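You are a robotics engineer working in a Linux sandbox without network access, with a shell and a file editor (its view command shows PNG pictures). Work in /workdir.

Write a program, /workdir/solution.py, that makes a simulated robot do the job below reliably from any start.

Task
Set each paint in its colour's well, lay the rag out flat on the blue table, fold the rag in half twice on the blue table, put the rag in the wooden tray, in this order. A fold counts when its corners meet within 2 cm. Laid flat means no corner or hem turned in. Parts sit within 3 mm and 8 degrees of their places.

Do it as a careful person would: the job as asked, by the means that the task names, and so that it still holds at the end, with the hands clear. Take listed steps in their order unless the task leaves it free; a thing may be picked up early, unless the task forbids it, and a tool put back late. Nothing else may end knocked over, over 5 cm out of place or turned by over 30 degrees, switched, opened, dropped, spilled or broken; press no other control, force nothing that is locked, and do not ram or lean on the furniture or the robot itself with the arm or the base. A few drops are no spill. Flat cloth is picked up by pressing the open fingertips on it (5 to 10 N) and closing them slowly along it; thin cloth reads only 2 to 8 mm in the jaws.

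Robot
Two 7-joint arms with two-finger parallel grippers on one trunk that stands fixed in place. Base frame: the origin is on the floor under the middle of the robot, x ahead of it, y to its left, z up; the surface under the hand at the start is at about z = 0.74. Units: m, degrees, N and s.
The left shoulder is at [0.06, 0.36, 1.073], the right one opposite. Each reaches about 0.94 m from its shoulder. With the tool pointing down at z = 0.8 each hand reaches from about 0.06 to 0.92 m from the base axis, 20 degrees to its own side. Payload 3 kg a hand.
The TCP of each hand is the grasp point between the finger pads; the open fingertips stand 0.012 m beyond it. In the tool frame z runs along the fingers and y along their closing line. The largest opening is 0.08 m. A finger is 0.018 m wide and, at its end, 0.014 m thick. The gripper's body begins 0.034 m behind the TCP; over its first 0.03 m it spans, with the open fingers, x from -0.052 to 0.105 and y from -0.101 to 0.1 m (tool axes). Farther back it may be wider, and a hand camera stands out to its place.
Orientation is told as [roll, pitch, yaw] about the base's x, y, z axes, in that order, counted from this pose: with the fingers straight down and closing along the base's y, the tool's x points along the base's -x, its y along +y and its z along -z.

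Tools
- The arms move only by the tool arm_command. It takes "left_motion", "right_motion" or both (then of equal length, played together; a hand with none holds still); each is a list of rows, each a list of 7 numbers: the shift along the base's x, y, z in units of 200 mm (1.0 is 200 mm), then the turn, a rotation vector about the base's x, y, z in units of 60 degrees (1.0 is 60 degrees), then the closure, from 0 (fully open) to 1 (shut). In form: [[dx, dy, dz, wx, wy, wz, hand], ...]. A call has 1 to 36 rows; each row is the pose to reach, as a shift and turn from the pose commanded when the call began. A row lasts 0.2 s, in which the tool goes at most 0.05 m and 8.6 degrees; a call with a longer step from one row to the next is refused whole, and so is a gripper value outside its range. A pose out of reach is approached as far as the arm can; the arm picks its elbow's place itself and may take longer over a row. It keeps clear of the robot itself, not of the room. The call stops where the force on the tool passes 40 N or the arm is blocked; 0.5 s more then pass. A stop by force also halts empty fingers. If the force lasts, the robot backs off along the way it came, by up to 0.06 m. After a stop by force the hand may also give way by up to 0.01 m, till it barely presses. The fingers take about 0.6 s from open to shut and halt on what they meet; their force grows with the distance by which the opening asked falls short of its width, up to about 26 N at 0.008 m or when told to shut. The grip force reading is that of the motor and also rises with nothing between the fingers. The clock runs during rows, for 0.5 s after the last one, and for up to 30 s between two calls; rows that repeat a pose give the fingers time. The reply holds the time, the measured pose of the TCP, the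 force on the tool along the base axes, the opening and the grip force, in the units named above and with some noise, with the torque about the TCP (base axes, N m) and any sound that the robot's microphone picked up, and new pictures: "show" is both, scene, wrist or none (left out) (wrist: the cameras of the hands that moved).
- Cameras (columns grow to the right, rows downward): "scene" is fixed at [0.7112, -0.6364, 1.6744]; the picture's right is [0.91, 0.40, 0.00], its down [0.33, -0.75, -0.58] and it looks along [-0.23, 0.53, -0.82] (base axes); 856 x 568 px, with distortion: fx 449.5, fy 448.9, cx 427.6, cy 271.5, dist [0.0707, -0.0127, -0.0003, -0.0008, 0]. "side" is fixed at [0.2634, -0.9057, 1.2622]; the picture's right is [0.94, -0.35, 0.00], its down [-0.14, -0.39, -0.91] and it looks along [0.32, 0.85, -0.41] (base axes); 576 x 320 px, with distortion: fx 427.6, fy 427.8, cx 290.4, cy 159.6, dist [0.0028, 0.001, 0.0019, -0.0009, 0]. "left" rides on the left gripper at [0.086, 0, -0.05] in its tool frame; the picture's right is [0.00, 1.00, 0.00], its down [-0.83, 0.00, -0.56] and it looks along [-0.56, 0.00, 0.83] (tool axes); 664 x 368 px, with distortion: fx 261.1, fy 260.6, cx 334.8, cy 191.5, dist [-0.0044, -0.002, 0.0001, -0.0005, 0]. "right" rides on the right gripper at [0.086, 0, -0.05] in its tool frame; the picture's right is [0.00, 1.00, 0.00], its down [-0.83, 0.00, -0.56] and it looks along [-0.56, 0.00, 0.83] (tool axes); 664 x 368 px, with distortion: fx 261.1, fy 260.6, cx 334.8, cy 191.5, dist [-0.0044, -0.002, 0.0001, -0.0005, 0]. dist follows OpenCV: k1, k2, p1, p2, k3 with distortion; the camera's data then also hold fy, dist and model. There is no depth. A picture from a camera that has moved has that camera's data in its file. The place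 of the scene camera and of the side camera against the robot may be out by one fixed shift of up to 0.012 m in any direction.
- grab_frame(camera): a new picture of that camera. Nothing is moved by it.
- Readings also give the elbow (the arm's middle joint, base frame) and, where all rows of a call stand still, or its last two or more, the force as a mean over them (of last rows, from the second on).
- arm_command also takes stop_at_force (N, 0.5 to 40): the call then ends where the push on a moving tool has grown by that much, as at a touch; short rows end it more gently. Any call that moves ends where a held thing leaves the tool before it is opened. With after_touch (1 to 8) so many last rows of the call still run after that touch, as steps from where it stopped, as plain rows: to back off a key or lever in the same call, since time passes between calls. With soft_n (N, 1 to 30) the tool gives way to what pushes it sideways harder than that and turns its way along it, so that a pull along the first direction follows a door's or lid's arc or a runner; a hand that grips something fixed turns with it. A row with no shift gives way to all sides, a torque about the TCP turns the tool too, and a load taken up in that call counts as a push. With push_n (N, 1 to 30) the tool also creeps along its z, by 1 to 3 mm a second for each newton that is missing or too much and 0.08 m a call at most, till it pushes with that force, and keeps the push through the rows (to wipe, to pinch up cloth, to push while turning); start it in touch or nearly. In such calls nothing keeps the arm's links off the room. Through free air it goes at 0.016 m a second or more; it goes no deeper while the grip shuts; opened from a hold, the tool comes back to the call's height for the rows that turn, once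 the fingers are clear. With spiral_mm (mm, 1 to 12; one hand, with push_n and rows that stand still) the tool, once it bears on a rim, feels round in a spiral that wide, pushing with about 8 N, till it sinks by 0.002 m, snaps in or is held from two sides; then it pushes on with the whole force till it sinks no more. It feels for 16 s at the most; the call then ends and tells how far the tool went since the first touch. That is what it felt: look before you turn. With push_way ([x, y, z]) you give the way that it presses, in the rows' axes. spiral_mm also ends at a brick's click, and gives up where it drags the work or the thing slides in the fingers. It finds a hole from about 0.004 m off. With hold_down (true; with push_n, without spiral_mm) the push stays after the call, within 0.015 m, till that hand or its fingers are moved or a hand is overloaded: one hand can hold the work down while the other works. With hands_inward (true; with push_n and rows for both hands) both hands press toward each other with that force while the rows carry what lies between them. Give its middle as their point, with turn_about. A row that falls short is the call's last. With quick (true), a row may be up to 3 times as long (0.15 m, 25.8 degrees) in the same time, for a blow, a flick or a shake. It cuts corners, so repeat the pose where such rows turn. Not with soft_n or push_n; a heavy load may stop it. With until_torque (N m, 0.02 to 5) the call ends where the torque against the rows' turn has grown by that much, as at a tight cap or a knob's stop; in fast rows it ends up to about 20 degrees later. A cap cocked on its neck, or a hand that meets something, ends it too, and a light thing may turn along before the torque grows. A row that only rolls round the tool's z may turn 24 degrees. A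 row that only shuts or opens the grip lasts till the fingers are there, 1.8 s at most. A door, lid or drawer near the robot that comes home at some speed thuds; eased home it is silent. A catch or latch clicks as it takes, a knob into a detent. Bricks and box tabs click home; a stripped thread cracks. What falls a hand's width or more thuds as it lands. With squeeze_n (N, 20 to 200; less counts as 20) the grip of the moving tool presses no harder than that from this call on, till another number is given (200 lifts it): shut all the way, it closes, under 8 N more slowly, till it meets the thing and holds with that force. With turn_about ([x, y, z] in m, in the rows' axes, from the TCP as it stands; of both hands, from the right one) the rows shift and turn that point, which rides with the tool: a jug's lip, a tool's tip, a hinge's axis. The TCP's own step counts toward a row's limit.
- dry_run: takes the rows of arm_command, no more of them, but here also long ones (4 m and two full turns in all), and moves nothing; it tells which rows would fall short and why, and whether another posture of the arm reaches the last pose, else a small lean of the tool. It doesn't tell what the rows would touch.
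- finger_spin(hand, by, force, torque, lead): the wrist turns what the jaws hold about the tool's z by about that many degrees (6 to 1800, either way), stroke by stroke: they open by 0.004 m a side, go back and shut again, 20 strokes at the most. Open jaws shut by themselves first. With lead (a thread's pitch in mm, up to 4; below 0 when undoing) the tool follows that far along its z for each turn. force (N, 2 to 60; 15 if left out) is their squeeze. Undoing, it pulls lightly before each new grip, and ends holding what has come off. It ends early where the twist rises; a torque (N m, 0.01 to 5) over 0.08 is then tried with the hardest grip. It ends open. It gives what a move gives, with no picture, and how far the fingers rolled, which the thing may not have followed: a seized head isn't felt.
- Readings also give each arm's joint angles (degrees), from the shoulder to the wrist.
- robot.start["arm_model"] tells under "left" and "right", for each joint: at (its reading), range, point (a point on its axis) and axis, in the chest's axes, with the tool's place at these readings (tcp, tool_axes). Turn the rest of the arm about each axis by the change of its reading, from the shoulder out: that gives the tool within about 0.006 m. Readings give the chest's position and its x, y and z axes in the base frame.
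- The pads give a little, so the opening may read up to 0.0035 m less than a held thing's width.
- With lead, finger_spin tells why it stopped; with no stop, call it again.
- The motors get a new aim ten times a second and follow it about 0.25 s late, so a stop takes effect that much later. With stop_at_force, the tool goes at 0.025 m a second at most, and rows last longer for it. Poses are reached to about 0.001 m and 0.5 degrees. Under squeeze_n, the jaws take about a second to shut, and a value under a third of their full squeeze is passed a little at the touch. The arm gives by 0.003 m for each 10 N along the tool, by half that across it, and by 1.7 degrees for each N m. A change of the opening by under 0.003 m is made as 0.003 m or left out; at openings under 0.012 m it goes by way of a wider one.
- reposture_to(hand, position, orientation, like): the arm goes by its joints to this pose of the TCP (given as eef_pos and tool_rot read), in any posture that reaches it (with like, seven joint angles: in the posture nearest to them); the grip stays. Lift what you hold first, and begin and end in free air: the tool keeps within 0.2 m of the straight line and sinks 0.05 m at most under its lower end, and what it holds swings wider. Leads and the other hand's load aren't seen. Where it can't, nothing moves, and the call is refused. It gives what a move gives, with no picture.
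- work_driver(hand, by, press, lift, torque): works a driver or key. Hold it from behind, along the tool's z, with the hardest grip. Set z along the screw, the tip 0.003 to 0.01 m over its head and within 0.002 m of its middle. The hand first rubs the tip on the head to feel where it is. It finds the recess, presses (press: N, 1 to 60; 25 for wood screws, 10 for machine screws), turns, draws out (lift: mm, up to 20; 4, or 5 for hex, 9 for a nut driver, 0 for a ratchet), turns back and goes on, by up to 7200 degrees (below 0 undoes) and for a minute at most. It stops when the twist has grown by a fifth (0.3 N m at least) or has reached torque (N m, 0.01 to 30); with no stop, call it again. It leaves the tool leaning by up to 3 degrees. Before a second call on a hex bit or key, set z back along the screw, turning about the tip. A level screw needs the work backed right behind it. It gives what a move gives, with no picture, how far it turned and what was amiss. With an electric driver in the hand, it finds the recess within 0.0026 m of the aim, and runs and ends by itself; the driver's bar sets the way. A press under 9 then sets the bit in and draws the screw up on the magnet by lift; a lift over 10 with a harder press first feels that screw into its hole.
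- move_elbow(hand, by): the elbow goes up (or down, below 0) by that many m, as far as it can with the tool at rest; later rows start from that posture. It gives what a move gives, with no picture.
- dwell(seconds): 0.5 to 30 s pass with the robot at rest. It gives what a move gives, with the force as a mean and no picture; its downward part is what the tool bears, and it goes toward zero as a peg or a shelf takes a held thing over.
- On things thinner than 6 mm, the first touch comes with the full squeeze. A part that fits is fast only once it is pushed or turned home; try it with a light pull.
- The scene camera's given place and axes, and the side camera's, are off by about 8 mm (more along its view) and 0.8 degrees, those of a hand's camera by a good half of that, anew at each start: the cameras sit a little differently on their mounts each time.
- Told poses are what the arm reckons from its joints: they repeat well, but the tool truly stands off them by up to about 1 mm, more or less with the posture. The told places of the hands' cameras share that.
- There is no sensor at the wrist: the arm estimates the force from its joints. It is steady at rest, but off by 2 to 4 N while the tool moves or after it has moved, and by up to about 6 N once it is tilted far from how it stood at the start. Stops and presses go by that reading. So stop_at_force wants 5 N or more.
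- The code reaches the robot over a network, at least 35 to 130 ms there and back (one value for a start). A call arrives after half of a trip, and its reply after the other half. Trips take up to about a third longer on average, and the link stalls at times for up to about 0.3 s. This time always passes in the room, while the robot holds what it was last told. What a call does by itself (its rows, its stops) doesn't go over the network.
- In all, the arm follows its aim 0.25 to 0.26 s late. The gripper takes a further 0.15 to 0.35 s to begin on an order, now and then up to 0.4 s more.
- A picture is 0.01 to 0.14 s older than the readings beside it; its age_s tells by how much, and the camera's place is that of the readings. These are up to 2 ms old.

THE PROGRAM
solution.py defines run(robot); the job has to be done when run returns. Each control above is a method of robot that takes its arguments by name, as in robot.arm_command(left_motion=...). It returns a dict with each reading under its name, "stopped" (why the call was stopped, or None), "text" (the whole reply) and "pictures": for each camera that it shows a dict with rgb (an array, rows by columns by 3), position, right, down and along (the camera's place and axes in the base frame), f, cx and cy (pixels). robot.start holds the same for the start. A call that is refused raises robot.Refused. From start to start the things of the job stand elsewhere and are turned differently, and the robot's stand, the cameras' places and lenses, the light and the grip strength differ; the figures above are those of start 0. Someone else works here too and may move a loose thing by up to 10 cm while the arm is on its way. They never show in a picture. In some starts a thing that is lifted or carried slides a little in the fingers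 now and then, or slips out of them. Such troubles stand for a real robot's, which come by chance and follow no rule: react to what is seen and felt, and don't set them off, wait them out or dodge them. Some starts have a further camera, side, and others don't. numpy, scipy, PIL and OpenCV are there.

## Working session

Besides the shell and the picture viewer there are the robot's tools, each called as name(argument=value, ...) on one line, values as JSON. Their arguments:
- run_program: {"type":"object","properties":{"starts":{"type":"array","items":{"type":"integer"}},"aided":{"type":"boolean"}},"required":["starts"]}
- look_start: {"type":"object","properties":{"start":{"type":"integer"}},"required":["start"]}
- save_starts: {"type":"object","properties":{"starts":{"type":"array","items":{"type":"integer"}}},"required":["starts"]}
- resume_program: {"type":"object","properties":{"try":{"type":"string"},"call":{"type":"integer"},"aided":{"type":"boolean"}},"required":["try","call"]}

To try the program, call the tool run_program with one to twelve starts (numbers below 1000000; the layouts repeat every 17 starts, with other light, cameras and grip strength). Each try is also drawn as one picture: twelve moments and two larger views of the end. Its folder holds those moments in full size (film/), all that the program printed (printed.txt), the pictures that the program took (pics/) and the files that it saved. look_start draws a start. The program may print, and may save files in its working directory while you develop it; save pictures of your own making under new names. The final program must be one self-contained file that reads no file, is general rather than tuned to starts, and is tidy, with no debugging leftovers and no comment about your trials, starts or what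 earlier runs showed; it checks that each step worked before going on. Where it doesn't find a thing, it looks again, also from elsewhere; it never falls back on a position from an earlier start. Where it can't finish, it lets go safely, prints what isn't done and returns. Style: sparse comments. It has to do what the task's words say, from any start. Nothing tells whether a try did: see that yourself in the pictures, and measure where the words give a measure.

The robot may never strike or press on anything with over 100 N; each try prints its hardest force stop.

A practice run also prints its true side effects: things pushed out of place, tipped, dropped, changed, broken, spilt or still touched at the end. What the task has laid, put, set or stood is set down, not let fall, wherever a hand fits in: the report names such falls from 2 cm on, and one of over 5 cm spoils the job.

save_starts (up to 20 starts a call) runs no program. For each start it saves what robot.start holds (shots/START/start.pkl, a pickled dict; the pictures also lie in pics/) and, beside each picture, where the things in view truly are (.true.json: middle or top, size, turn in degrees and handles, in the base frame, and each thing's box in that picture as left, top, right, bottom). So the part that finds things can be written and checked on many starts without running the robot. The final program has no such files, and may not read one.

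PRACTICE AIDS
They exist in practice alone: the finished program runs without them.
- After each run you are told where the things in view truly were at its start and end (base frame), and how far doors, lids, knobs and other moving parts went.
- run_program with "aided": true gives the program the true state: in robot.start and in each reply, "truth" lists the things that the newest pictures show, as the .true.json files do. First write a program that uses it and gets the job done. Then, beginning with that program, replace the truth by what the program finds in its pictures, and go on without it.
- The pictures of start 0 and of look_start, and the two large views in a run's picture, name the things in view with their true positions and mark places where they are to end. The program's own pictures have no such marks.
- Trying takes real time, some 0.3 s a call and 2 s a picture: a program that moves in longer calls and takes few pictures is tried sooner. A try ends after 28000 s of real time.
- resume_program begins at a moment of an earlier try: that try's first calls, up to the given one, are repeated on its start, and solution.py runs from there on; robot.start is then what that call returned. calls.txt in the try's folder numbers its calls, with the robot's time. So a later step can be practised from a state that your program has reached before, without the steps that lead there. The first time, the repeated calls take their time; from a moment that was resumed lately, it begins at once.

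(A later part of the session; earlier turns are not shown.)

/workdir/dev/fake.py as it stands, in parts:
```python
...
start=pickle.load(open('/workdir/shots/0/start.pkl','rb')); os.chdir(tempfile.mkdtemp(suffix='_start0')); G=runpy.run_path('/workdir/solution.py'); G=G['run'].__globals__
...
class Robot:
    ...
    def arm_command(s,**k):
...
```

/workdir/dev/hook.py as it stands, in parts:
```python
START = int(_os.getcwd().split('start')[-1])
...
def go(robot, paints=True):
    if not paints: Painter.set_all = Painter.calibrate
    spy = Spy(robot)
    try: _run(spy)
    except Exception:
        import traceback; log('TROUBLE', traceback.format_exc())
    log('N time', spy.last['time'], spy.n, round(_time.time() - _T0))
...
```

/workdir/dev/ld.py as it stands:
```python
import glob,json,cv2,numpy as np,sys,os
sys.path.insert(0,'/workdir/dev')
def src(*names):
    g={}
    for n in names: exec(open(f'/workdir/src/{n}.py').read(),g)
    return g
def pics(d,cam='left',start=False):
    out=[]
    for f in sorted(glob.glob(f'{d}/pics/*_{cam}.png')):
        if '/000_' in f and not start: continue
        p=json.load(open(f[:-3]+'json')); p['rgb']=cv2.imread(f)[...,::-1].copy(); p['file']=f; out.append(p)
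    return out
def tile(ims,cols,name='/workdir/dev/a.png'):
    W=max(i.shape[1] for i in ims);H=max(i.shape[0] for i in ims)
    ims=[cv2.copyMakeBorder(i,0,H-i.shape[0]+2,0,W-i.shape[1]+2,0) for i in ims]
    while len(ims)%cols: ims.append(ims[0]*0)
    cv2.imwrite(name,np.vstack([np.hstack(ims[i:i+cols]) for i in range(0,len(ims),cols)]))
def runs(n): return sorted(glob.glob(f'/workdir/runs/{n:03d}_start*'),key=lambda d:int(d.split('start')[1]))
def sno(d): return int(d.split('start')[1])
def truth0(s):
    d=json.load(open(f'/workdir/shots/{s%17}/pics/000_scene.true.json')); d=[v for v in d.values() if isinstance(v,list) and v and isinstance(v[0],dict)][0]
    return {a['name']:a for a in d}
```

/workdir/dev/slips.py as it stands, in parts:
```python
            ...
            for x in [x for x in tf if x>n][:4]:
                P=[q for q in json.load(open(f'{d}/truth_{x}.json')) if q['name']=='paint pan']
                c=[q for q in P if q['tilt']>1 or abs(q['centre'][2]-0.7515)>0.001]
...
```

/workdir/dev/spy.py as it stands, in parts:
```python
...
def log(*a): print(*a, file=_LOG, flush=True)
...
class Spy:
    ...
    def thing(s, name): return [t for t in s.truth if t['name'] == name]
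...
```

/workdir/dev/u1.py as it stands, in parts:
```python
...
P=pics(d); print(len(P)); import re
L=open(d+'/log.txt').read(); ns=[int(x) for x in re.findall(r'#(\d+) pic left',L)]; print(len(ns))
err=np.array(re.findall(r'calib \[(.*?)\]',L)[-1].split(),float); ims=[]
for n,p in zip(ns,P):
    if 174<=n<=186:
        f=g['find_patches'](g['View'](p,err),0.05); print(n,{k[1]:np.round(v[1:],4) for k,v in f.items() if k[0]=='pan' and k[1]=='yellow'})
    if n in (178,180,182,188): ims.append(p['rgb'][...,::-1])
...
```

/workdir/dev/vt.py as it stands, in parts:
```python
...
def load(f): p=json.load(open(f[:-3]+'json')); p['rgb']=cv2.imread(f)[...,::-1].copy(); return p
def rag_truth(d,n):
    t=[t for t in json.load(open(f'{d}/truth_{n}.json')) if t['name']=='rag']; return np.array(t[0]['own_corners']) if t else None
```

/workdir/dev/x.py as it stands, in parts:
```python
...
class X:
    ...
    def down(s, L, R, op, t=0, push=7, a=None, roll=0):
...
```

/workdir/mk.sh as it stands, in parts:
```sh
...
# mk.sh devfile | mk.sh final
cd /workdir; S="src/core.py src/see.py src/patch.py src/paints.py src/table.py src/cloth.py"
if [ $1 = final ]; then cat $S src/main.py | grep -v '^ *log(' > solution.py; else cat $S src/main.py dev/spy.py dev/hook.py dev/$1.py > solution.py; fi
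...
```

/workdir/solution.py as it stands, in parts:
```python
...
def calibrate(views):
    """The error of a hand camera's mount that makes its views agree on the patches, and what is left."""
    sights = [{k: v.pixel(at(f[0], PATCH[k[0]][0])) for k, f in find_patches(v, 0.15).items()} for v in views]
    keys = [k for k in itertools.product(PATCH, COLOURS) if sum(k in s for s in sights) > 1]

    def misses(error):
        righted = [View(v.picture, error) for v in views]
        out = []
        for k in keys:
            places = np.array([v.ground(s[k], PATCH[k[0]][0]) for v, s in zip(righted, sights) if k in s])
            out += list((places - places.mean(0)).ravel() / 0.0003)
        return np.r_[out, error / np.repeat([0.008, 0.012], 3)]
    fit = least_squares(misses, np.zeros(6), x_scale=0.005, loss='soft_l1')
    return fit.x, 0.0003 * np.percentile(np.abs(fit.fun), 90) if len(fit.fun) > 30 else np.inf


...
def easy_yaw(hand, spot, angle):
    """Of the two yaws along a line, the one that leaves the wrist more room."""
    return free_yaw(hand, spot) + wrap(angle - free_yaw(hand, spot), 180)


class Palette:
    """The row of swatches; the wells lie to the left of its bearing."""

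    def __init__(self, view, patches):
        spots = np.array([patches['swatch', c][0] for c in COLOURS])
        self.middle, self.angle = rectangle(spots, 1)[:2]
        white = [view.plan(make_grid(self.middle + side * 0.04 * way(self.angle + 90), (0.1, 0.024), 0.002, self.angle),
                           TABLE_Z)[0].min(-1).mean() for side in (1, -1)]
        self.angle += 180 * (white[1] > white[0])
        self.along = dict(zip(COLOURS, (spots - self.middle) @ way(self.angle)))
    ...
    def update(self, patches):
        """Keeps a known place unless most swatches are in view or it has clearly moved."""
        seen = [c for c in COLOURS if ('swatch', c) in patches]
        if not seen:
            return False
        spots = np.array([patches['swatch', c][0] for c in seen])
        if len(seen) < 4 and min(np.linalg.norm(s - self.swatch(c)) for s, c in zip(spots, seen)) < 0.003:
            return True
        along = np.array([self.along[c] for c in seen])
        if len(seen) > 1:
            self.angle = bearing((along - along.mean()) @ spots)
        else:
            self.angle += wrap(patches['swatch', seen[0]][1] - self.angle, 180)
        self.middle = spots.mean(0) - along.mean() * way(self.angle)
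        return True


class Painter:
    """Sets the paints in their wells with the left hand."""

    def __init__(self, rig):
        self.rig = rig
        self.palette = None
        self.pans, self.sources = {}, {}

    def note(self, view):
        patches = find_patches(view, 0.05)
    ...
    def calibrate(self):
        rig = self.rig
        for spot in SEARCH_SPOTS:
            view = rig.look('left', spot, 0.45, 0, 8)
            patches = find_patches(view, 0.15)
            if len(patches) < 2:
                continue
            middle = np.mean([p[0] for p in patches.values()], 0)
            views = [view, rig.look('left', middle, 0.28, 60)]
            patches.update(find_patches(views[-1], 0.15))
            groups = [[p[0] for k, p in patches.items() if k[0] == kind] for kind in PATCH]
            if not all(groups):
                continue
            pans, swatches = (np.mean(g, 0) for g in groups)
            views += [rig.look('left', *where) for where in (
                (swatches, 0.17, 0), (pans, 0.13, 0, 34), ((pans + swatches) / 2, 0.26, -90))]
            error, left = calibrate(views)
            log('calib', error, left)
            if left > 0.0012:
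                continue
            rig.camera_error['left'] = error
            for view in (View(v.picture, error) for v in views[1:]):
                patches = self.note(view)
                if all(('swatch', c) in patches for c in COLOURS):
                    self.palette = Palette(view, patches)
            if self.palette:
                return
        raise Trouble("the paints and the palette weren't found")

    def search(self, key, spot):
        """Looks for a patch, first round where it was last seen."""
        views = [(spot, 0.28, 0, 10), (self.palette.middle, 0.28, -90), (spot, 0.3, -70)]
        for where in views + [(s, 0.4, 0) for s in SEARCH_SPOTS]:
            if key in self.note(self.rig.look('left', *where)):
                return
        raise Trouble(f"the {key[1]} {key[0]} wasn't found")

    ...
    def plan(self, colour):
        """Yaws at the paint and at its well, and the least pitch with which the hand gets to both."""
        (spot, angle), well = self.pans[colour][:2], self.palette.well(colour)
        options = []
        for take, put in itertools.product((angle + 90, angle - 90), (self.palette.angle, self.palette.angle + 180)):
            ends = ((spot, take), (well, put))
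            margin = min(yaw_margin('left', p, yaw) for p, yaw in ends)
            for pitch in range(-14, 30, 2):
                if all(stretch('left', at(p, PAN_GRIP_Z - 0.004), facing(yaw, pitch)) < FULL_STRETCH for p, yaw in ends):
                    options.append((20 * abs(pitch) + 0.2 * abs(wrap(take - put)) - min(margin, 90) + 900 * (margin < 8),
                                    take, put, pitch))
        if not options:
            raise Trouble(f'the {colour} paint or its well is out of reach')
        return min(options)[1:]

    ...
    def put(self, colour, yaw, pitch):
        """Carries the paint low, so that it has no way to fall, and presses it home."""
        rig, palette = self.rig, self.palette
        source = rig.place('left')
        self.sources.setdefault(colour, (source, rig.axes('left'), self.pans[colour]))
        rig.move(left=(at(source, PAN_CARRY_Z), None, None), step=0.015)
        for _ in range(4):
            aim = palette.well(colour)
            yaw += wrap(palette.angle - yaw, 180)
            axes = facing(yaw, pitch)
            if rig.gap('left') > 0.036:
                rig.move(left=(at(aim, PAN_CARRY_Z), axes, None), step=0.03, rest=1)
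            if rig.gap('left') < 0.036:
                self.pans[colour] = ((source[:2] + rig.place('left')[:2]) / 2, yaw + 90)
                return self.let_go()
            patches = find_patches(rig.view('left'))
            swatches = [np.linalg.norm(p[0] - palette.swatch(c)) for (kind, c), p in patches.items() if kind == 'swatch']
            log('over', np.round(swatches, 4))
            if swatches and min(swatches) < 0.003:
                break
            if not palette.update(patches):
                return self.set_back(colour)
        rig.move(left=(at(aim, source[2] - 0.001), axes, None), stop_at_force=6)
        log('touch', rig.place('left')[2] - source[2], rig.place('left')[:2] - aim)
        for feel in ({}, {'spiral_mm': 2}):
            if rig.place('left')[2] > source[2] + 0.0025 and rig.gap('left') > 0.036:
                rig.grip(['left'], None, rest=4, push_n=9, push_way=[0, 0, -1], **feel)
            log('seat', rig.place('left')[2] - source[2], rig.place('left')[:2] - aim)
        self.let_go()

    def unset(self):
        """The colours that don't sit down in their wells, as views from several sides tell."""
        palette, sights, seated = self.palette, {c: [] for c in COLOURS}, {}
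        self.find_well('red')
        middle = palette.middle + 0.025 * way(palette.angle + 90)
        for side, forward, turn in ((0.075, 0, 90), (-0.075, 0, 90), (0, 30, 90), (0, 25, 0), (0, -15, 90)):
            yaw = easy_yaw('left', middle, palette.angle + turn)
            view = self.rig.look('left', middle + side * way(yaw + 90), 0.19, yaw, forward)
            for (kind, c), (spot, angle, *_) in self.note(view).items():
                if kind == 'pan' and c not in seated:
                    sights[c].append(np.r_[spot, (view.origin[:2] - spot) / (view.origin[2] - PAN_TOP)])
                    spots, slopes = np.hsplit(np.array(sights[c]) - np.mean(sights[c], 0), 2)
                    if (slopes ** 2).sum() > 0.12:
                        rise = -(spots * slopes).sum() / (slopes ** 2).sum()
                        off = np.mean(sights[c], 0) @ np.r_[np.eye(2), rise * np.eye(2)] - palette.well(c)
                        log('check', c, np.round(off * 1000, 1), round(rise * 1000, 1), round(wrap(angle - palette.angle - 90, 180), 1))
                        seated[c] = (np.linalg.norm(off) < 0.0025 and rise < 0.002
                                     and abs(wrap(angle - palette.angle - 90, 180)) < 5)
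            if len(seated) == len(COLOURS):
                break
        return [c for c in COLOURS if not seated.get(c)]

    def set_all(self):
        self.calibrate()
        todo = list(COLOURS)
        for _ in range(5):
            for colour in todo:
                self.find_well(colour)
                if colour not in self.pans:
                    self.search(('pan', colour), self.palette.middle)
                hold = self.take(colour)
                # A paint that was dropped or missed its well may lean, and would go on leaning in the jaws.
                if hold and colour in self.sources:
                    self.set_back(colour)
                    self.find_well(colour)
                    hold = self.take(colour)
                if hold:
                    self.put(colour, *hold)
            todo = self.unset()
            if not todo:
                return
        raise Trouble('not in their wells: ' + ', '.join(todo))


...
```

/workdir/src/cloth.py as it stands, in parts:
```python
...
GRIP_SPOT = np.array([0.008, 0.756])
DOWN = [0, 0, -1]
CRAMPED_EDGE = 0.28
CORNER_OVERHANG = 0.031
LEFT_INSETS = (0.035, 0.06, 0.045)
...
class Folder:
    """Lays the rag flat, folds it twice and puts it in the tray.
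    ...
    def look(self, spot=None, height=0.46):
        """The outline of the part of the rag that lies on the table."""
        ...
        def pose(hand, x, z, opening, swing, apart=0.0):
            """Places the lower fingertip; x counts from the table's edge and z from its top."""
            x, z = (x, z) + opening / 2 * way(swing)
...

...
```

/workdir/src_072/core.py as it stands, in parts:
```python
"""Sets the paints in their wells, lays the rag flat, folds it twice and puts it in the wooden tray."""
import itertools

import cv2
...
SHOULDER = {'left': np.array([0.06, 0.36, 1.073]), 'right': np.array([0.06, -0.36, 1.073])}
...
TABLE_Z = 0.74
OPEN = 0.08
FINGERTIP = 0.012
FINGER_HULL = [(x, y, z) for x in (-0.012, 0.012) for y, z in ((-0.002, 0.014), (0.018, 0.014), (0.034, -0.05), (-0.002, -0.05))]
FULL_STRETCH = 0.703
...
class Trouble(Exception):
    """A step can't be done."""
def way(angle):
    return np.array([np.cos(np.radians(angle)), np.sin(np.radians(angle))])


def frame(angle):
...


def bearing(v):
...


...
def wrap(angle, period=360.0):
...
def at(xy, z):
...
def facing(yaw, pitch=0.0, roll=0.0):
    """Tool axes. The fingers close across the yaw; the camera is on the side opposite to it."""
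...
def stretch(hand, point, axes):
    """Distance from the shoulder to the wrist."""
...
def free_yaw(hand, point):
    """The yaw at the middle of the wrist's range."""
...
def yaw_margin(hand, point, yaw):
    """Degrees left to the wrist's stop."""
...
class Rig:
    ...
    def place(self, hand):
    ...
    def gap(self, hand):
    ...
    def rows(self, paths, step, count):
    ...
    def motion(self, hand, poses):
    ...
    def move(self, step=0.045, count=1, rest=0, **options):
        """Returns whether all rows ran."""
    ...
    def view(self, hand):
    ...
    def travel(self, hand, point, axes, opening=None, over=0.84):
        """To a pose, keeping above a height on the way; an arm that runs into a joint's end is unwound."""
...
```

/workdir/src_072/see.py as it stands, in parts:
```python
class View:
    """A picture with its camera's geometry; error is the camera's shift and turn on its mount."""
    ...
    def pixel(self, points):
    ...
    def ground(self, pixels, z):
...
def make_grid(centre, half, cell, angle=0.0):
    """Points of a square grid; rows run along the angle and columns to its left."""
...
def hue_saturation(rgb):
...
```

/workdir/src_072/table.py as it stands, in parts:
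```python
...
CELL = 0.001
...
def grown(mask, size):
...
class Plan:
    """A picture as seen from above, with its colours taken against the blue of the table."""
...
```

View /workdir/dev/a.png

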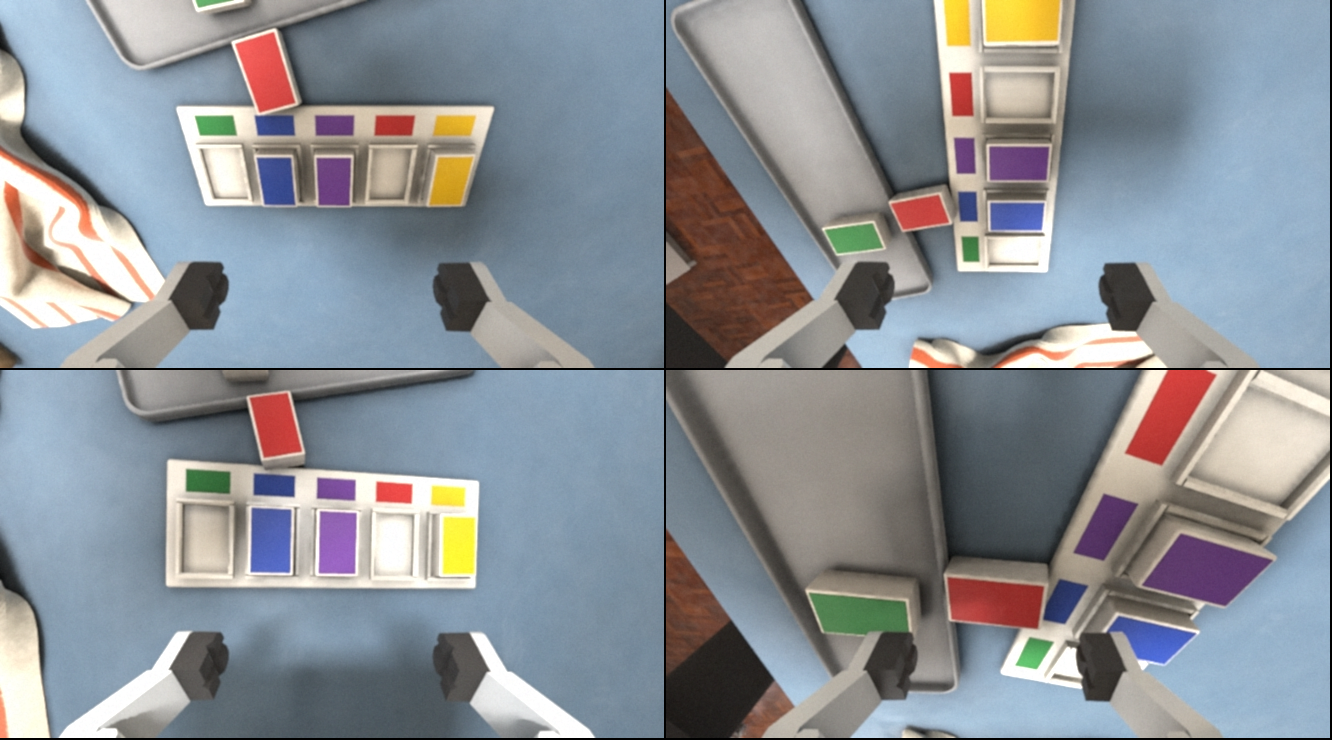

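```bash
cd /workdir; cp -r src src_073; cat > src/patch.py <<'E'


COLOURS = {'red': (357, 14, 0.42), 'yellow': (47, 13, 0.45), 'green': (130, 38, 0.25),
           'blue': (231, 14, 0.45), 'purple': (274, 25, 0.33)}
PAN_TOP = 0.7585
PATCH = {'pan': (PAN_TOP, 0.0405, 0.0245), 'swatch': (0.7445, 0.0275, 0.0145)}


def rectangle(points):
    """Middle, bearing, length and width of a region given by evenly spread points."""
    spread, axes = np.linalg.eigh(np.cov(points.T))
    width, length = np.sqrt(12 * np.maximum(spread, 1e-12))
    return points.mean(0), bearing(axes[:, 1]), length, width


class Patch:
    """A coloured region as one view shows it on a level plane."""

    def __init__(self, view, share, pixel, z, cell=0.0003):
        grid = make_grid(view.ground(pixel, z), 0.036, cell)
        plan, inside = view.plan(grid, z, share)
        labels = cv2.connectedComponents(((plan > 0.5) & inside).astype(np.uint8))[1]
        region = labels == labels[len(labels) // 2, len(labels) // 2]
        self.fullness = 0
        if labels[region][0] and region.sum() > 200:
            self.middle, self.angle, self.length, self.width = rectangle(grid[region])
            self.fullness = region.sum() * cell ** 2 / (self.length * self.width)
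            border = grid[region & grown(~region, 3)][::4]
            self.eye, self.rays = view.origin, np.c_[border, np.full(len(border), z)] - view.origin


def find_patches(view, slack=0.0):
    """The paints and the palette's swatches that are wholly in view: {(kind, colour): patch}."""
    rgb = view.rgb.astype(np.float32)
    chroma = rgb - rgb.mean(-1, keepdims=True)
    hue, saturation, value = hue_saturation(cv2.GaussianBlur(rgb, (0, 0), 0.8))
    found, misfit = {}, {}
    for colour, (middle, reach, least) in COLOURS.items():
        mask = (np.abs(wrap(hue - middle)) < reach) & (saturation > least) & (value > 0.12)
        count, labels, stats, centres = cv2.connectedComponentsWithStats(mask.astype(np.uint8))
        for i in range(1, count):
            x, y, w, h, area = stats[i]
            if (area < 25 or min(x, y, rgb.shape[1] - x - w, rgb.shape[0] - y - h) < 2 or area < 0.35 * w * h
                    or not view.clear[labels == i].all()):
                continue
            tint = np.median(chroma[labels == i], 0)
            share = chroma @ (tint / (tint @ tint))
            share /= np.maximum(cv2.dilate(cv2.medianBlur(share, 3), np.ones((7, 7), np.uint8)), 0.4)
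            share *= cv2.dilate((labels == i).astype(np.uint8), np.ones((5, 5), np.uint8))
            for kind, (z, length, width) in PATCH.items():
                patch = Patch(view, share, centres[i], z)
                if patch.fullness > 0.95:
                    off = max(abs(patch.length - length) - slack * length, abs(patch.width - width) - slack * width)
                    if off < misfit.get((kind, colour), 0.002):
                        found[kind, colour], misfit[kind, colour] = patch, off
    return found


def fit_pan(patches):
    """Middle and axes of a paint's top face, from several views of it, and how far they disagree; x runs along it."""
    def misses(pose):
        axes, out = Rotation.from_euler('xyz', pose[3:6]).as_matrix(), []
        for patch, blur in zip(patches, pose[6:]):
            eye, rays = (patch.eye - pose[:3]) @ axes, patch.rays @ axes
            border = eye[:2] - rays[:, :2] * eye[2] / rays[:, 2:]
            out += [(np.abs(border) - np.array(PATCH['pan'][1:]) / 2).max(1) - blur, [blur * 3]]
        return np.concatenate(out) / 0.0004
    guess = np.r_[patches[0].middle, PAN_TOP, 0, 0, np.radians(patches[0].angle), np.zeros(len(patches))]
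    fit = least_squares(misses, guess, x_scale=np.repeat([0.001, 0.03, 0.001], [3, 3, len(patches)]), loss='soft_l1', max_nfev=40)
    return fit.x[:3], Rotation.from_euler('xyz', fit.x[3:6]).as_matrix(), 0.0004 * np.percentile(np.abs(fit.fun), 85)


def calibrate(views):
    """The error of a hand camera's mount that makes its views agree on the patches, and what is left."""
    sights = [{k: v.pixel(at(p.middle, PATCH[k[0]][0])) for k, p in find_patches(v, 0.15).items()} for v in views]
    keys = [k for k in itertools.product(PATCH, COLOURS) if sum(k in s for s in sights) > 1]

    def misses(error):
        righted = [View(v.picture, error) for v in views]
        out = []
        for k in keys:
            places = np.array([v.ground(s[k], PATCH[k[0]][0]) for v, s in zip(righted, sights) if k in s])
            out += list((places - places.mean(0)).ravel() / 0.0003)
        return np.r_[out, error / np.repeat([0.008, 0.012], 3)]
    fit = least_squares(misses, np.zeros(6), x_scale=0.005, loss='soft_l1')
    return fit.x, 0.0003 * np.percentile(np.abs(fit.fun), 90) if len(fit.fun) > 30 else np.inf
E
cat > dev/u2.py <<'E'
from ld import *
import re,time
g=src('core','see','table','patch'); rows=[]
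for d in sum([runs(int(a)) for a in sys.argv[1:]],[]):
    L=open(d+'/log.txt').read()
    if '\npan ' not in L: continue
    ns=[int(x) for x in re.findall(r'#(\d+) pic left',L)]; F=sorted(f for f in glob.glob(d+'/pics/*_left.png') if '/000_' not in f)
    err=np.array(re.findall(r'calib \[(.*?)\]',L)[-1].split(),float)
    def V(n):
        f=F[ns.index(n)]; p=json.load(open(f[:-3]+'json')); p['rgb']=cv2.imread(f)[...,::-1].copy(); return g['View'](p,err)
    for n,c in re.findall(r'#(\d+) pic left\npan (\w+)',L):
        n=int(n); ps=[g['find_patches'](V(k),0.25).get(('pan',c)) for k in (ns[ns.index(n)-1],n)]
        if not all(ps): print(sno(d),n,c,'none',ps); continue
        t0=time.time(); top,A,mis=g['fit_pan'](ps); dt=time.time()-t0
        T=min([t for t in json.load(open(f'{d}/truth_{n}.json')) if t['name']=='paint pan'],key=lambda t:np.linalg.norm(top[:2]-t['centre'][:2]))
        e=(top-0.0075*A[:,2]-T['centre'])*1000; r=[*e,*np.degrees(np.arcsin(A[2,:2])),mis*1000,dt]
        if T['tilt']>1 or abs(T['centre'][2]-.751)>.0015: print(sno(d),n,c,'tilt',T['tilt'],T['centre'][2],np.round(r,1))
        else: rows.append(r)
R=np.array(rows); print(len(R),'mean',R.mean(0).round(2),'\nsd',R.std(0).round(2),'\nmin',R.min(0).round(2),'\nmax',R.max(0).round(2))
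E
cd dev; python u2.py 73 65 64
```

```text
250 98 red tilt 7 0.75 [-0.2  0.3 -0.1 -6.7  2.9  0.2  0. ]
250 128 red tilt 6 0.75 [ 0.1  0.7 -0.1 -6.8  2.2  0.2  0. ]
250 158 red tilt 6 0.75 [-0.4  0.  -0.5 -6.3  2.2  0.2  0. ]
250 188 red tilt 6 0.75 [-0.4  0.3 -0.3 -6.6  2.5  0.2  0. ]
250 209 yellow tilt 12 0.752 [ -0.4   0.5  -0.6 -11.9   1.6   0.2   0. ]
258 99 red tilt 0 0.757 [-0.8  0.7 -0.2  0.1 -0.6  0.2  0. ]
258 103 red tilt 0 0.757 [-0.8  0.8 -0.6  0.1 -0.6  0.2  0. ]
234 104 blue tilt 22 0.755 [  0.3  -0.6   0.1 -22.5   0.6   0.2   0. ]
234 108 blue tilt 22 0.755 [ -0.   -0.6   0.7 -22.4   1.8   0.2   0. ]
234 101 yellow tilt 13 0.753 [ -0.2   0.4  -1.   -7.1 -10.6   0.1   0. ]
234 130 yellow tilt 11 0.755 [  0.1   0.4  -0.3  -0.  -10.9   0.1   0. ]
234 157 yellow tilt 11 0.755 [  0.6   0.4  -0.4  -0.4 -10.    0.2   0. ]
142 mean [-0.07  0.04  0.99 -0.06  0.9   0.21  0.01] 
sd [0.82 5.44 9.59 0.95 3.62 0.32 0.  ] 
min [ -2.78 -47.18  -0.78  -0.91  -2.46   0.11   0.  ] 
max [7.4800e+00 4.3970e+01 1.1436e+02 1.0550e+01 3.2160e+01 3.9400e+00
 3.0000e-02]
```

```bash
cd /workdir/dev; sed -i 's/        else: rows.append(r)/        elif np.abs(r[:5]).max()>2.6 or mis>0.0003: print("OUT",sno(d),n,c,np.round(r,2),[np.round([*p.middle,p.length,p.width],4) for p in ps])\n        else: rows.append(r)/; s/^        if T\[.tilt.\]>1 or abs(T\[.centre.\]\[2\]-.751)>.0015: .*/        if T["tilt"]>1 or abs(T["centre"][2]-.751)>.0015: pass/' u2.py; python - <<'E'
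s=open('u2.py').read().replace("import re,time","import re,time; np.set_printoptions(suppress=True,linewidth=200)"); open('u2.py','w').write(s)
E
python u2.py 73 65 64 63 61 59
```

```text
OUT 243 82 purple [-1.02  0.37 -0.08  0.31  0.26  0.31  0.01] [array([0.5433, 0.6163, 0.0403, 0.0244]), array([0.5427, 0.6166, 0.0402, 0.0246])]
OUT 245 126 purple [ 0.69 -0.3  -0.35  0.1   2.73  0.17  0.01] [array([0.4137, 0.4591, 0.0398, 0.024 ]), array([0.4136, 0.4587, 0.0402, 0.0243])]
OUT 255 63 blue [-2.78 43.97 10.59  0.67 28.77  3.94  0.01] [array([0.4352, 0.572 , 0.0401, 0.0242]), array([0.4397, 0.5225, 0.0397, 0.0243])]
OUT 237 32 yellow [-0.47  0.39  0.54 -0.14  0.3   0.32  0.01] [array([0.4822, 0.5744, 0.0403, 0.0246]), array([0.4829, 0.5736, 0.0404, 0.0249])]
OUT 237 47 green [-0.27  1.08  0.4  -0.59 -0.58  0.34  0.01] [array([0.4854, 0.528 , 0.0401, 0.0242]), array([0.4859, 0.5272, 0.0402, 0.0244])]
OUT 237 62 blue [  7.48 -47.18 114.36  10.55  32.16   0.95   0.03] [array([0.4784, 0.6205, 0.04  , 0.0243]), array([0.4829, 0.5407, 0.0404, 0.0247])]
OUT 241 79 purple [ 0.5  -0.41 -0.78 -0.43  2.97  0.23  0.01] [array([0.5183, 0.577 , 0.0401, 0.0243]), array([0.5187, 0.5771, 0.0402, 0.0244])]
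OUT 242 66 blue [ 0.02  0.81  0.22 -0.72 -0.6   0.31  0.01] [array([0.5287, 0.6418, 0.0402, 0.0245]), array([0.5293, 0.6414, 0.0402, 0.0243])]
OUT 229 47 green [-0.07  0.09  0.49 -0.33  0.82  0.6   0.01] [array([0.4552, 0.3705, 0.0403, 0.0243]), array([0.4562, 0.3696, 0.0405, 0.0249])]
OUT 229 63 blue [ 0.2  -1.08 -0.7  -0.49  5.93  0.39  0.01] [array([0.4659, 0.4626, 0.0402, 0.0242]), array([0.4666, 0.462 , 0.0402, 0.0244])]
OUT 213 32 yellow [0.54 0.11 0.12 0.01 0.84 0.31 0.  ] [array([0.4948, 0.4871, 0.0409, 0.0251]), array([0.4943, 0.4872, 0.041 , 0.0253])]
OUT 213 64 blue [ 0.65  0.34 -0.1  -2.25 -0.73  0.51  0.01] [array([0.5056, 0.5322, 0.04  , 0.0242]), array([0.5063, 0.5328, 0.0393, 0.023 ])]
OUT 215 62 blue [ 0.69  0.41 -0.11  0.09 -0.37  0.33  0.01] [array([0.436 , 0.5164, 0.0403, 0.0244]), array([0.4354, 0.5164, 0.0402, 0.0244])]
OUT 215 79 purple [-0.02  0.78  0.16  0.43 -0.35  0.39  0.  ] [array([0.4423, 0.5626, 0.0404, 0.0244]), array([0.4416, 0.5625, 0.0404, 0.0246])]
OUT 218 63 blue [ 1.44 26.9  19.05 -1.    9.2   0.59  0.02] [array([0.4491, 0.5798, 0.0404, 0.0245]), array([0.4487, 0.5499, 0.0389, 0.0238])]
OUT 204 64 blue [ 0.45  0.23  0.07 -0.04  1.65  0.31  0.01] [array([0.4341, 0.5725, 0.0399, 0.0244]), array([0.4346, 0.5723, 0.04  , 0.0247])]
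OUT 207 79 purple [ 0.74 -0.18 -0.18  0.2   2.81  0.17  0.  ] [array([0.5188, 0.577 , 0.0402, 0.0244]), array([0.5187, 0.5768, 0.0401, 0.0244])]
OUT 211 32 yellow [ 0.33 -0.71  0.3  -0.03  0.75  0.33  0.  ] [array([0.4295, 0.3674, 0.0405, 0.0245]), array([0.4291, 0.367 , 0.0406, 0.0251])]
OUT 227 79 purple [-0.09 -0.22  0.29 -0.41 -1.76  0.35  0.01] [array([0.3066, 0.5476, 0.0402, 0.0244]), array([0.3072, 0.5469, 0.0405, 0.0246])]
OUT 244 47 green [ 0.37 -0.22 -0.6  -0.07  2.81  0.17  0.  ] [array([0.3173, 0.4081, 0.0396, 0.0238]), array([0.3174, 0.4081, 0.0401, 0.0243])]
OUT 244 78 purple [ 0.44 -0.55 -0.85 -0.18  4.1   0.24  0.01] [array([0.3072, 0.547 , 0.0399, 0.0243]), array([0.3076, 0.547 , 0.0399, 0.0242])]
269 mean [-0.05  0.08  0.12 -0.1   0.48  0.18  0.01] 
sd [0.48 0.48 0.33 0.3  0.73 0.04 0.  ] 
min [-1.62 -1.13 -0.72 -0.92 -2.46  0.07  0.  ] 
max [1.27 1.52 1.28 0.76 2.57 0.29 0.02]
```

```bash
cd /workdir; cat > src/paints.py <<'E'


WELL_OFFSET = 0.0386
PAN_SIZE = np.array([0.044, 0.028])
TRAY_FLOOR = 0.004
PAN_CARRY_Z = 0.787
HAND_CORNERS = np.array([(x, y, -0.034) for x in (-0.052, 0.105) for y in (-0.101, 0.101)])
FINGER_END = make_grid(np.array([0, 0.007]), (0.009, 0.007), 0.002).reshape(-1, 2)
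SEARCH_SPOTS = np.array([[0.57, 0.45], [0.70, 0.60], [0.45, 0.35], [0.70, 0.20], [0.45, 0.70], [0.57, 0.0]])


def easy_yaw(hand, spot, angle):
    """Of the two yaws along a line, the one that leaves the wrist more room."""
    return free_yaw(hand, spot) + wrap(angle - free_yaw(hand, spot), 180)


def level(spot, angle, z=PAN_TOP):
    """The pose of a paint that stands level."""
    return at(spot, z), Rotation.from_euler('z', angle, degrees=True).as_matrix()


def bare_spot(view, near):
    """The nearest spot of the table with room round it."""
    plan = Plan(view, TABLE_Z)
    room = cv2.distanceTransform(plan.table.astype(np.uint8), cv2.DIST_L2, 3) * CELL
    distance, reach = (np.linalg.norm(plan.grid - spot, axis=-1) for spot in (near, SHOULDER['left'][:2]))
    cost = distance + 20 * (np.maximum(0.048 - room, 0) + np.maximum(np.abs(reach - 0.53) - 0.2, 0))
    return plan.grid.reshape(-1, 2)[cost.argmin()]


class Palette:
    """The row of swatches; the wells lie to the left of its bearing."""

    def __init__(self, view, patches):
        spots = np.array([patches['swatch', c].middle for c in COLOURS])
        self.middle, self.angle = rectangle(spots)[:2]
        white = [view.plan(make_grid(self.middle + side * 0.04 * way(self.angle + 90), (0.1, 0.024), 0.002, self.angle),
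                           TABLE_Z)[0].min(-1).mean() for side in (1, -1)]
        self.angle += 180 * (white[1] > white[0])
        self.along = dict(zip(COLOURS, (spots - self.middle) @ way(self.angle)))

    def swatch(self, colour):
        return self.middle + self.along[colour] * way(self.angle)

    def well(self, colour):
        return self.swatch(colour) + WELL_OFFSET * way(self.angle + 90)

    def border(self):
        return self.middle + [(0.116, 0.073), (0.116, -0.019), (-0.116, -0.019), (-0.116, 0.073)] @ frame(self.angle)

    def seats(self, colour, pose):
        """Whether a paint in this pose sits down in its well."""
        top, axes = pose
        return (np.linalg.norm(top[:2] - self.well(colour)) < 0.0025 and top[2] < PAN_TOP + 0.002
                and abs(wrap(bearing(axes[:, 1]) - self.angle, 180)) < 5)

    def update(self, patches):
        """Keeps a known place unless most swatches are in view or it has clearly moved."""
        seen = [c for c in COLOURS if ('swatch', c) in patches]
        if not seen:
            return False
        spots = np.array([patches['swatch', c].middle for c in seen])
        if len(seen) < 4 and min(np.linalg.norm(s - self.swatch(c)) for s, c in zip(spots, seen)) < 0.003:
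            return True
        along = np.array([self.along[c] for c in seen])
        if len(seen) > 1:
            self.angle = bearing((along - along.mean()) @ spots)
        else:
            self.angle += wrap(patches['swatch', seen[0]].angle - self.angle, 180)
        self.middle = spots.mean(0) - along.mean() * way(self.angle)
        return True


class Grip:
    """A hold on a paint, by its ends or by its sides; shift moves it off the middle of those faces."""

    def __init__(self, turn, shift, margin, pitch):
        self.turn, self.shift, self.pitch = turn, shift, pitch
        self.by_ends = turn % 180 != 0
        self.width = PAN_SIZE[0 if self.by_ends else 1]
        self.opening = self.width + margin
        self.height = 0.0057 + 0.00015 * abs(pitch)
        self.kind = self.by_ends, shift * way(turn).sum().round(), margin

    def hand(self, pose):
        """The hand's pose for a pose of the paint."""
        top, axes = pose
        return top + axes @ at(self.shift * way(self.turn), self.height), axes @ facing(self.turn, self.pitch)

    def possible(self, pose):
        point, axes = self.hand(pose)
        return (stretch('left', point - [0, 0, 0.004], axes) < FULL_STRETCH
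                and (point + HAND_CORNERS @ axes.T)[:, 2].min() > PAN_TOP + 0.006)

    def wrist_room(self, pose):
        point, axes = self.hand(pose)
        return yaw_margin('left', point, bearing(-axes[:, 0]))

    def clearance(self, pose, others):
        """How far the open fingers stay from other paints."""
        point, axes = self.hand(pose)
        ends = np.vstack([(FINGER_END + [0, self.opening / 2]) * side for side in (1, -1)])
        ends = (point + ends @ axes[:, :2].T + 0.008 * axes[:, 2])[:, :2]
        return min([(np.abs((ends - p.middle) @ frame(p.angle).T) - PAN_SIZE / 2).max(1).min() for p in others], default=1)


class Painter:
    """Sets the paints in their wells with the left hand."""

    def __init__(self, rig):
        self.rig = rig
        self.palette = None
        self.pans = {}
        self.failures = collections.Counter()

    def note(self, view):
        patches = find_patches(view, 0.05)
        self.pans.update({c: patches['pan', c] for c in COLOURS if ('pan', c) in patches})
        if self.palette:
            self.palette.update(patches)
        return patches

    def calibrate(self):
        rig = self.rig
        for spot in SEARCH_SPOTS:
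            view = rig.look('left', spot, 0.45, 0, 8)
            patches = find_patches(view, 0.15)
            if len(patches) < 2:
                continue
            middle = np.mean([p.middle for p in patches.values()], 0)
            views = [view, rig.look('left', middle, 0.28, 60)]
            patches.update(find_patches(views[-1], 0.15))
            groups = [[p.middle for k, p in patches.items() if k[0] == kind] for kind in PATCH]
            if not all(groups):
                continue
            pans, swatches = (np.mean(g, 0) for g in groups)
            views += [rig.look('left', *where) for where in (
                (swatches, 0.17, 0), (pans, 0.13, 0, 34), ((pans + swatches) / 2, 0.26, -90))]
            error, left = calibrate(views)
            log('calib', error, left)
            if left > 0.0012:
                continue
            rig.camera_error['left'] = error
            for view in (View(v.picture, error) for v in views[1:]):
                patches = self.note(view)
                if all(('swatch', c) in patches for c in COLOURS):
                    self.palette = Palette(view, patches)
            if self.palette:
                return
        raise Trouble("the paints and the palette weren't found")

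    def search(self, key, spot):
        """Looks for a patch, first round where it was last seen."""
        views = [(spot, 0.28, 0, 10), (self.palette.middle, 0.28, -90), (spot, 0.3, -70)]
        for where in views + [(s, 0.4, 0) for s in SEARCH_SPOTS]:
            view = self.rig.look('left', *where)
            if key in self.note(view) or (key[0] == 'pan' and self.sight(view, key[1], spot)):
                return
        raise Trouble(f"the {key[1]} {key[0]} wasn't found")

    def sight(self, view, colour, spot):
        """A paint near a spot; it may lean or lie on something."""
        patch = find_patches(view, 0.3).get(('pan', colour))
        if patch and np.linalg.norm(patch.middle - spot) < 0.14:
            self.pans[colour] = patch
            return patch
        return None

    def find_well(self, colour):
        for _ in range(4):
            spot = self.palette.middle
            patches = self.note(self.rig.look('left', spot, 0.18, easy_yaw('left', spot, self.palette.angle + 90)))
            if sum(kind == 'swatch' for kind, _ in patches) < 3:
                self.search(('swatch', colour), spot)
            elif np.linalg.norm(self.palette.middle - spot) < 0.02:
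                return

    def plan(self, colour, pose):
        """The plainest grip that keeps clear of the other paints, and the paint's bearing when it is set down."""
        others, options = [p for c, p in self.pans.items() if c != colour], []
        angle = bearing(pose[1][:, 0])
        wells = [(self.palette.well(colour), self.palette.angle + turn) for turn in (90, -90)]
        for turn, shift, margin in itertools.product((90, -90, 0, 180), (0, 0.009, -0.009), (0.018, 0.007)):
            for spot, end in wells if turn % 180 else [(pose[0], angle)]:
                poses = pose, level(spot, end)
                grips = (Grip(turn, shift, margin, pitch) for pitch in sorted(range(-14, 30, 2), key=abs))
                grip = next((g for g in grips if all(map(g.possible, poses))), None)
                if grip:
                    room = min(map(grip.wrist_room, poses))
                    cost = (20 * abs(grip.pitch) + 0.2 * abs(wrap(end - angle)) - min(room, 90) + 2000 * (room < 8)
                            + 200 * bool(shift) + 300 * (margin < 0.01) + 700 * (not grip.by_ends)
                            + 800 * self.failures[colour, grip.kind] + 5e5 * max(0.003 - grip.clearance(pose, others), 0))
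                    options.append((cost, grip, end))
        if not options:
            raise Trouble(f'the {colour} paint or its well is out of reach')
        return min(options, key=lambda option: option[0])[1:]

    def hover(self, colour, turn):
        """The hand's pose above a paint, were it level."""
        pose = level(self.pans[colour].middle, self.pans[colour].angle)
        point, axes = self.plan(colour, pose)[0].hand(pose)
        return at(point, 0.79 + 0.015 * bool(turn)), facing(bearing(-axes[:, 0]) + turn) if turn else axes

    def locate(self, colour):
        """The paint's pose, from a view from above and one from where the grip begins."""
        rig = self.rig
        for turn in (0, 0, 70, -70, 140, -140):
            aim = self.pans[colour].middle
            view = rig.look('left', aim, 0.17, bearing(-self.hover(colour, turn)[1][:, 0]), opening=0.062)
            self.note(view)
            first = self.sight(view, colour, aim)
            if not first:
                self.search(('pan', colour), aim)
            elif np.linalg.norm(first.middle - aim) < 0.03:
                rig.travel('left', *self.hover(colour, turn), over=0.79)
                second = find_patches(rig.view('left'), 0.3).get(('pan', colour))
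                if second:
                    top, axes, misfit = fit_pan([first, second])
                    log('pan', colour, top, np.degrees(np.arcsin(axes[2, :2])), bearing(axes[:, 0]), misfit)
                    if misfit < 0.0007 and np.linalg.norm(top[:2] - first.middle) < 0.008 and top[2] > PAN_TOP - 0.007:
                        upright = axes[2, 2] > np.cos(np.radians(4.5))
                        return view, (level(top, bearing(axes[:, 0]), top[2]) if upright else (top, axes))
        raise Trouble(f"the {colour} paint wasn't seen clearly")

    def take(self, grip, pose):
        """A rim may stop the fingers a little short; the grip is then that much shallower."""
        rig, (point, axes), up = self.rig, grip.hand(pose), pose[1][:, 2]
        rig.travel('left', point + 0.026 * up, axes, grip.opening, over=0.79)
        rig.move(left=(point, axes, None), stop_at_force=8)
        short = (rig.place('left') - point) @ up
        if short < 0.004:
            grip.height += short
            rig.grip(['left'], grip.width + 0.003)
            rig.grip(['left'], grip.width - 0.014, rest=2, squeeze_n=26)
            if self.holds(grip):
                return True
        self.let_go(grip)
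        return False

    def holds(self, grip):
        return abs(self.rig.gap('left') - grip.width) < 0.004

    def let_go(self, grip):
        rig = self.rig
        rig.grip(['left'], min(grip.opening, grip.width + 0.012), rest=1)
        rig.move(left=(rig.place('left') - 0.036 * rig.axes('left')[:, 2], None, None))

    def carry(self, colour, grip, pose):
        """Takes the paint over a place, low, so that it has no way to fall; False if it has slipped out."""
        rig, start, (point, axes) = self.rig, self.rig.place('left'), grip.hand(pose)
        held = True
        if start[2] < PAN_CARRY_Z - 0.002:
            held = rig.move(left=(at(start, max(PAN_CARRY_Z, start[2] + 0.018)), None, None), step=0.015)
        held = held and self.holds(grip) and rig.move(left=(at(point, PAN_CARRY_Z), axes, None), step=0.03, rest=1)
        here = rig.place('left')[:2]
        if self.holds(grip):
            self.pans[colour].middle, self.pans[colour].angle = pose[0][:2], bearing(pose[1][:, 0])
            return True
        self.pans[colour].middle = 0.8 * here + 0.2 * start[:2]
        return False

    def set_down(self, colour, grip, pose):
        if self.carry(colour, grip, pose):
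            self.rig.move(left=(*grip.hand(pose), None), stop_at_force=6)

    def put(self, colour, grip, source, angle):
        """Presses the paint home in its well; it goes back if the palette is no longer there."""
        rig, palette = self.rig, self.palette
        for _ in range(4):
            angle += wrap(palette.angle + 90 - angle, 180)
            pose = level(palette.well(colour), angle)
            if not self.carry(colour, grip, pose):
                return False
            patches = find_patches(rig.view('left'))
            swatches = [np.linalg.norm(p.middle - palette.swatch(c)) for (kind, c), p in patches.items() if kind == 'swatch']
            log('over', np.round(swatches, 4))
            if swatches and min(swatches) < 0.003:
                break
            if not palette.update(patches):
                self.set_down(colour, grip, source)
                return False
        point, axes = grip.hand(pose)
        rig.move(left=(point - [0, 0, 0.001], axes, None), stop_at_force=6)
        log('touch', rig.place('left') - point)
        for feel in ({}, {'spiral_mm': 2}):
            if rig.place('left')[2] > point[2] + 0.0025 and self.holds(grip):
                rig.grip(['left'], None, rest=4, push_n=9, push_way=DOWN, **feel)
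                log('seat', rig.place('left') - point)
        return self.holds(grip)

    def set_paint(self, colour):
        """A paint whose ends are barred is first moved by its sides to where they are free."""
        for _ in range(4):
            self.find_well(colour)
            if colour not in self.pans:
                self.search(('pan', colour), self.palette.middle)
            view, pose = self.locate(colour)
            if self.palette.seats(colour, pose):
                return
            grip, angle = self.plan(colour, pose)
            log('grip', colour, grip.turn, grip.shift, round(grip.opening, 3), grip.pitch, angle)
            if not self.take(grip, pose):
                self.failures[colour, grip.kind] += 1
            elif not grip.by_ends:
                self.set_down(colour, grip, level(bare_spot(view, pose[0][:2]), angle, PAN_TOP - TRAY_FLOOR))
                self.let_go(grip)
            else:
                done = self.put(colour, grip, pose, angle)
                self.let_go(grip)
                if done:
                    return

    def unset(self):
        """The colours that don't sit down in their wells, as views from several sides tell."""
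        palette, sights, seated = self.palette, {c: [] for c in COLOURS}, {}
        self.find_well('red')
        middle = palette.middle + 0.025 * way(palette.angle + 90)
        for side, forward, turn in ((0.075, 0, 90), (-0.075, 0, 90), (0, 30, 90), (0, 25, 0), (0, -15, 90)):
            yaw = easy_yaw('left', middle, palette.angle + turn)
            view = self.rig.look('left', middle + side * way(yaw + 90), 0.19, yaw, forward)
            for (kind, c), patch in self.note(view).items():
                if kind == 'pan' and c not in seated:
                    sights[c].append(patch)
                    if np.linalg.norm(patch.eye - sights[c][0].eye) > 0.09:
                        top, axes, misfit = fit_pan(sights[c])
                        log('check', c, np.round((top - at(palette.well(c), PAN_TOP)) * 1000, 1), np.round(np.degrees(np.arcsin(axes[2, :2])), 1), round(misfit, 4))
                        seated[c] = palette.seats(c, (top, axes))
            if len(seated) == len(COLOURS):
                break
        return [c for c in COLOURS if not seated.get(c)]

    def set_all(self):
        self.calibrate()
        todo = list(COLOURS)
        for _ in range(5):
            for colour in todo:
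                self.set_paint(colour)
            todo = self.unset()
            if not todo:
                return
        raise Trouble('not in their wells: ' + ', '.join(todo))
E
python - <<'E'
s=open('/workdir/src/core.py').read()
s=s.replace("import itertools\n","import collections\nimport itertools\n").replace("OPEN = 0.08\n","DOWN = [0, 0, -1]\nOPEN = 0.08\n"); open('/workdir/src/core.py','w').write(s)
s=open('/workdir/src/cloth.py').read().replace("DOWN = [0, 0, -1]\n",""); open('/workdir/src/cloth.py','w').write(s)
s=open('/workdir/mk.sh').read().replace("src/patch.py src/paints.py src/table.py","src/table.py src/patch.py src/paints.py"); open('/workdir/mk.sh','w').write(s)
E
cat > dev/s3.py <<'E'

_rng = np.random.default_rng(START); _carry = Painter.carry; _drops = collections.Counter()
def _c(s, colour, grip, pose):
    rig = s.rig; start = rig.place('left'); point, axes = grip.hand(pose)
    if not _drops[colour] and start[2] < 0.78 and np.linalg.norm((point - start)[:2]) > 0.08:
        _drops[colour] += 1; f = _rng.uniform(0.05, 1.0)
        rig.move(left=(at(start, PAN_CARRY_Z), None, None), step=0.015)
        rows = rig.rows({'left': [(at(point, PAN_CARRY_Z), axes, None)]}, 0.03, 1)['left']; rows += rows[-1:]
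        k = int(f * (len(rows) - 2)); rows = [(p, a, o if i < k else 0.056) for i, (p, a, o) in enumerate(rows)][:k + 4]
        rig.reply = rig.robot.arm_command(left_motion=rig.motion('left', rows)); rig.opening['left'] = 0.056
        s.pans[colour].middle = 0.8 * rig.place('left')[:2] + 0.2 * start[:2]; log('DROP', colour, round(f, 2))
        return False
    return _carry(s, colour, grip, pose)
Painter.carry = _c
_loc = Painter.locate
def _l(s, colour):
    r = _loc(s, colour); top, A = r[1]
    T = min(s.rig.robot.thing('paint pan'), key=lambda t: np.linalg.norm(top[:2] - t['centre'][:2])); log('TRUE', T['centre'], T['tilt'])
    return r
Painter.locate = _l
Folder.fold_and_stow = lambda s, p, d: None
def run(robot): go(robot)
E
./mk.sh s3; cat dev/fake.py | head -50
```

```text
"""runs solution.run against a crude fake robot with a painted scene, to catch plain errors"""
import sys, os, json, pickle, numpy as np, runpy, tempfile, cv2
from scipy.spatial.transform import Rotation as R
start=pickle.load(open('/workdir/shots/0/start.pkl','rb')); os.chdir(tempfile.mkdtemp(suffix='_start0')); G=runpy.run_path('/workdir/solution.py'); G=G['run'].__globals__
W=dict(rag=((0.56,0.15),(0.3,0.22),0),tray=((0.55,-0.08),-62))
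def render(p):
    v=G['View'](dict(p,rgb=np.zeros((368,664,3),np.uint8))); px=np.stack(np.meshgrid(np.arange(664),np.arange(368)),-1); q=v.ground(px,0.741); im=np.zeros((368,664,3),np.uint8); im[:]=(50,25,20)
    im[(q[...,0]>0.345)&(q[...,1]>-0.51)]=(90,115,135); t=np.abs((v.ground(px,0.77)-W['tray'][0])@G['frame'](W['tray'][1]).T).max(-1); im[t<0.12]=(190,155,110)
    c,s,a=W['rag']; r=(q-c)@G['frame'](a).T; m=(np.abs(r)<np.array(s)/2).all(-1); im[m]=(190,185,170); im[m&(r[...,1]%0.045<0.009)]=(190,100,68); return im
class Robot:
    class Refused(Exception): pass
    def __init__(s): s.start=dict(start); s.st=dict(start); s.n=0
    def rep(s): s.n+=1; return dict(s.st, stopped=None, text='')
    def arm_command(s,**k):
        for h in ('left','right'):
            if h+'_motion' in k:
                m=np.array(k[h+'_motion']); assert len(m)<=36; d=np.diff(np.r_[np.zeros((1,7)),m],axis=0); json.dumps(k)
                assert np.linalg.norm(d[:,:3],axis=1).max()*0.2<=0.0501,(s.n,d)
                s.st[h+'_eef_pos']=list(np.array(s.st[h+'_eef_pos'])+m[-1,:3]*0.2)
                s.st[h+'_tool_rot']=list((R.from_rotvec(m[-1,3:6]*60,degrees=True)*R.from_euler('xyz',s.st[h+'_tool_rot'],degrees=True)).as_euler('xyz',degrees=True))
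                s.st[h+'_finger_gap']=max(0.003,0.08*(1-m[-1,6]))
        return s.rep()
    def grab_frame(s,camera):
        if camera=='scene': return s.rep()
        r,p,y=s.st[camera+'_tool_rot']; A=G['facing'](y,p,r); P=dict(start['pictures'][camera],position=s.st[camera+'_eef_pos']+A@G['CAMERA_MOUNT'],right=A@[0,1,0],down=A@[-.829,0,-.559],along=A@[-.559,0,.829]); P['rgb']=render(P)
        return dict(s.rep(),pictures={camera:P})
    def move_elbow(s,**k): return s.rep()
    def dry_run(s,**k): json.dumps(k); return dict(text='every row is in reach')
    def reposture_to(s,hand,position,orientation,like=None): s.st[hand+'_eef_pos']=position; s.st[hand+'_tool_rot']=orientation; return s.rep()
    def dwell(s,**k): return s.rep()
def calibrate(s):
    s.palette=object.__new__(G['Palette']); s.palette.middle=np.array([0.6,0.55]); s.palette.angle=30
G['Painter'].calibrate=calibrate; G['Painter'].set_all=calibrate
def after(cls,name,fn):
    f=getattr(G[cls],name)
    def g(s,*a,**k): r=f(s,*a,**k); fn(s,*a); return r
    setattr(G[cls],name,g)
after('Tray','hand_pose',lambda s,m,a,rise=0: rise==0.001 and W.update(tray=(m,a),rag=(m,(.16,.16),a) if W.get('in') else W['rag']))
after('Folder','shake_out',lambda s:W.update(rag=((0.58,0),(.316,.316),0)))
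after('Folder','drag_hem',lambda s,x,i:W.update(rag=((x+.158,0),(.316,.316),0)))
after('Folder','turn_over',lambda s,t,a,p,w:W.update(rag=((0.56,0),(.16,.316 if p==0 else .16),0)))
def push(s,a,b,axes,op,turn=0,hand=0):
    c,z,an=W['rag']; W['rag']=(b+(np.array(c)-a)@G['frame'](turn),z,an+turn)
after('Folder','push',push); after('Folder','lay_in_tray',lambda s,*a:W.update({'rag':(W['tray'][0],(.16,.16),0),'in':1}))
r=Robot(); G['run'](r); print(r.n,'calls'); os.system("test -f log.txt && grep -E '^(N|SEE|TRAY|TROUBLE|  File|[A-Za-z]*Error)' log.txt; rm -rf "+os.getcwd())
```

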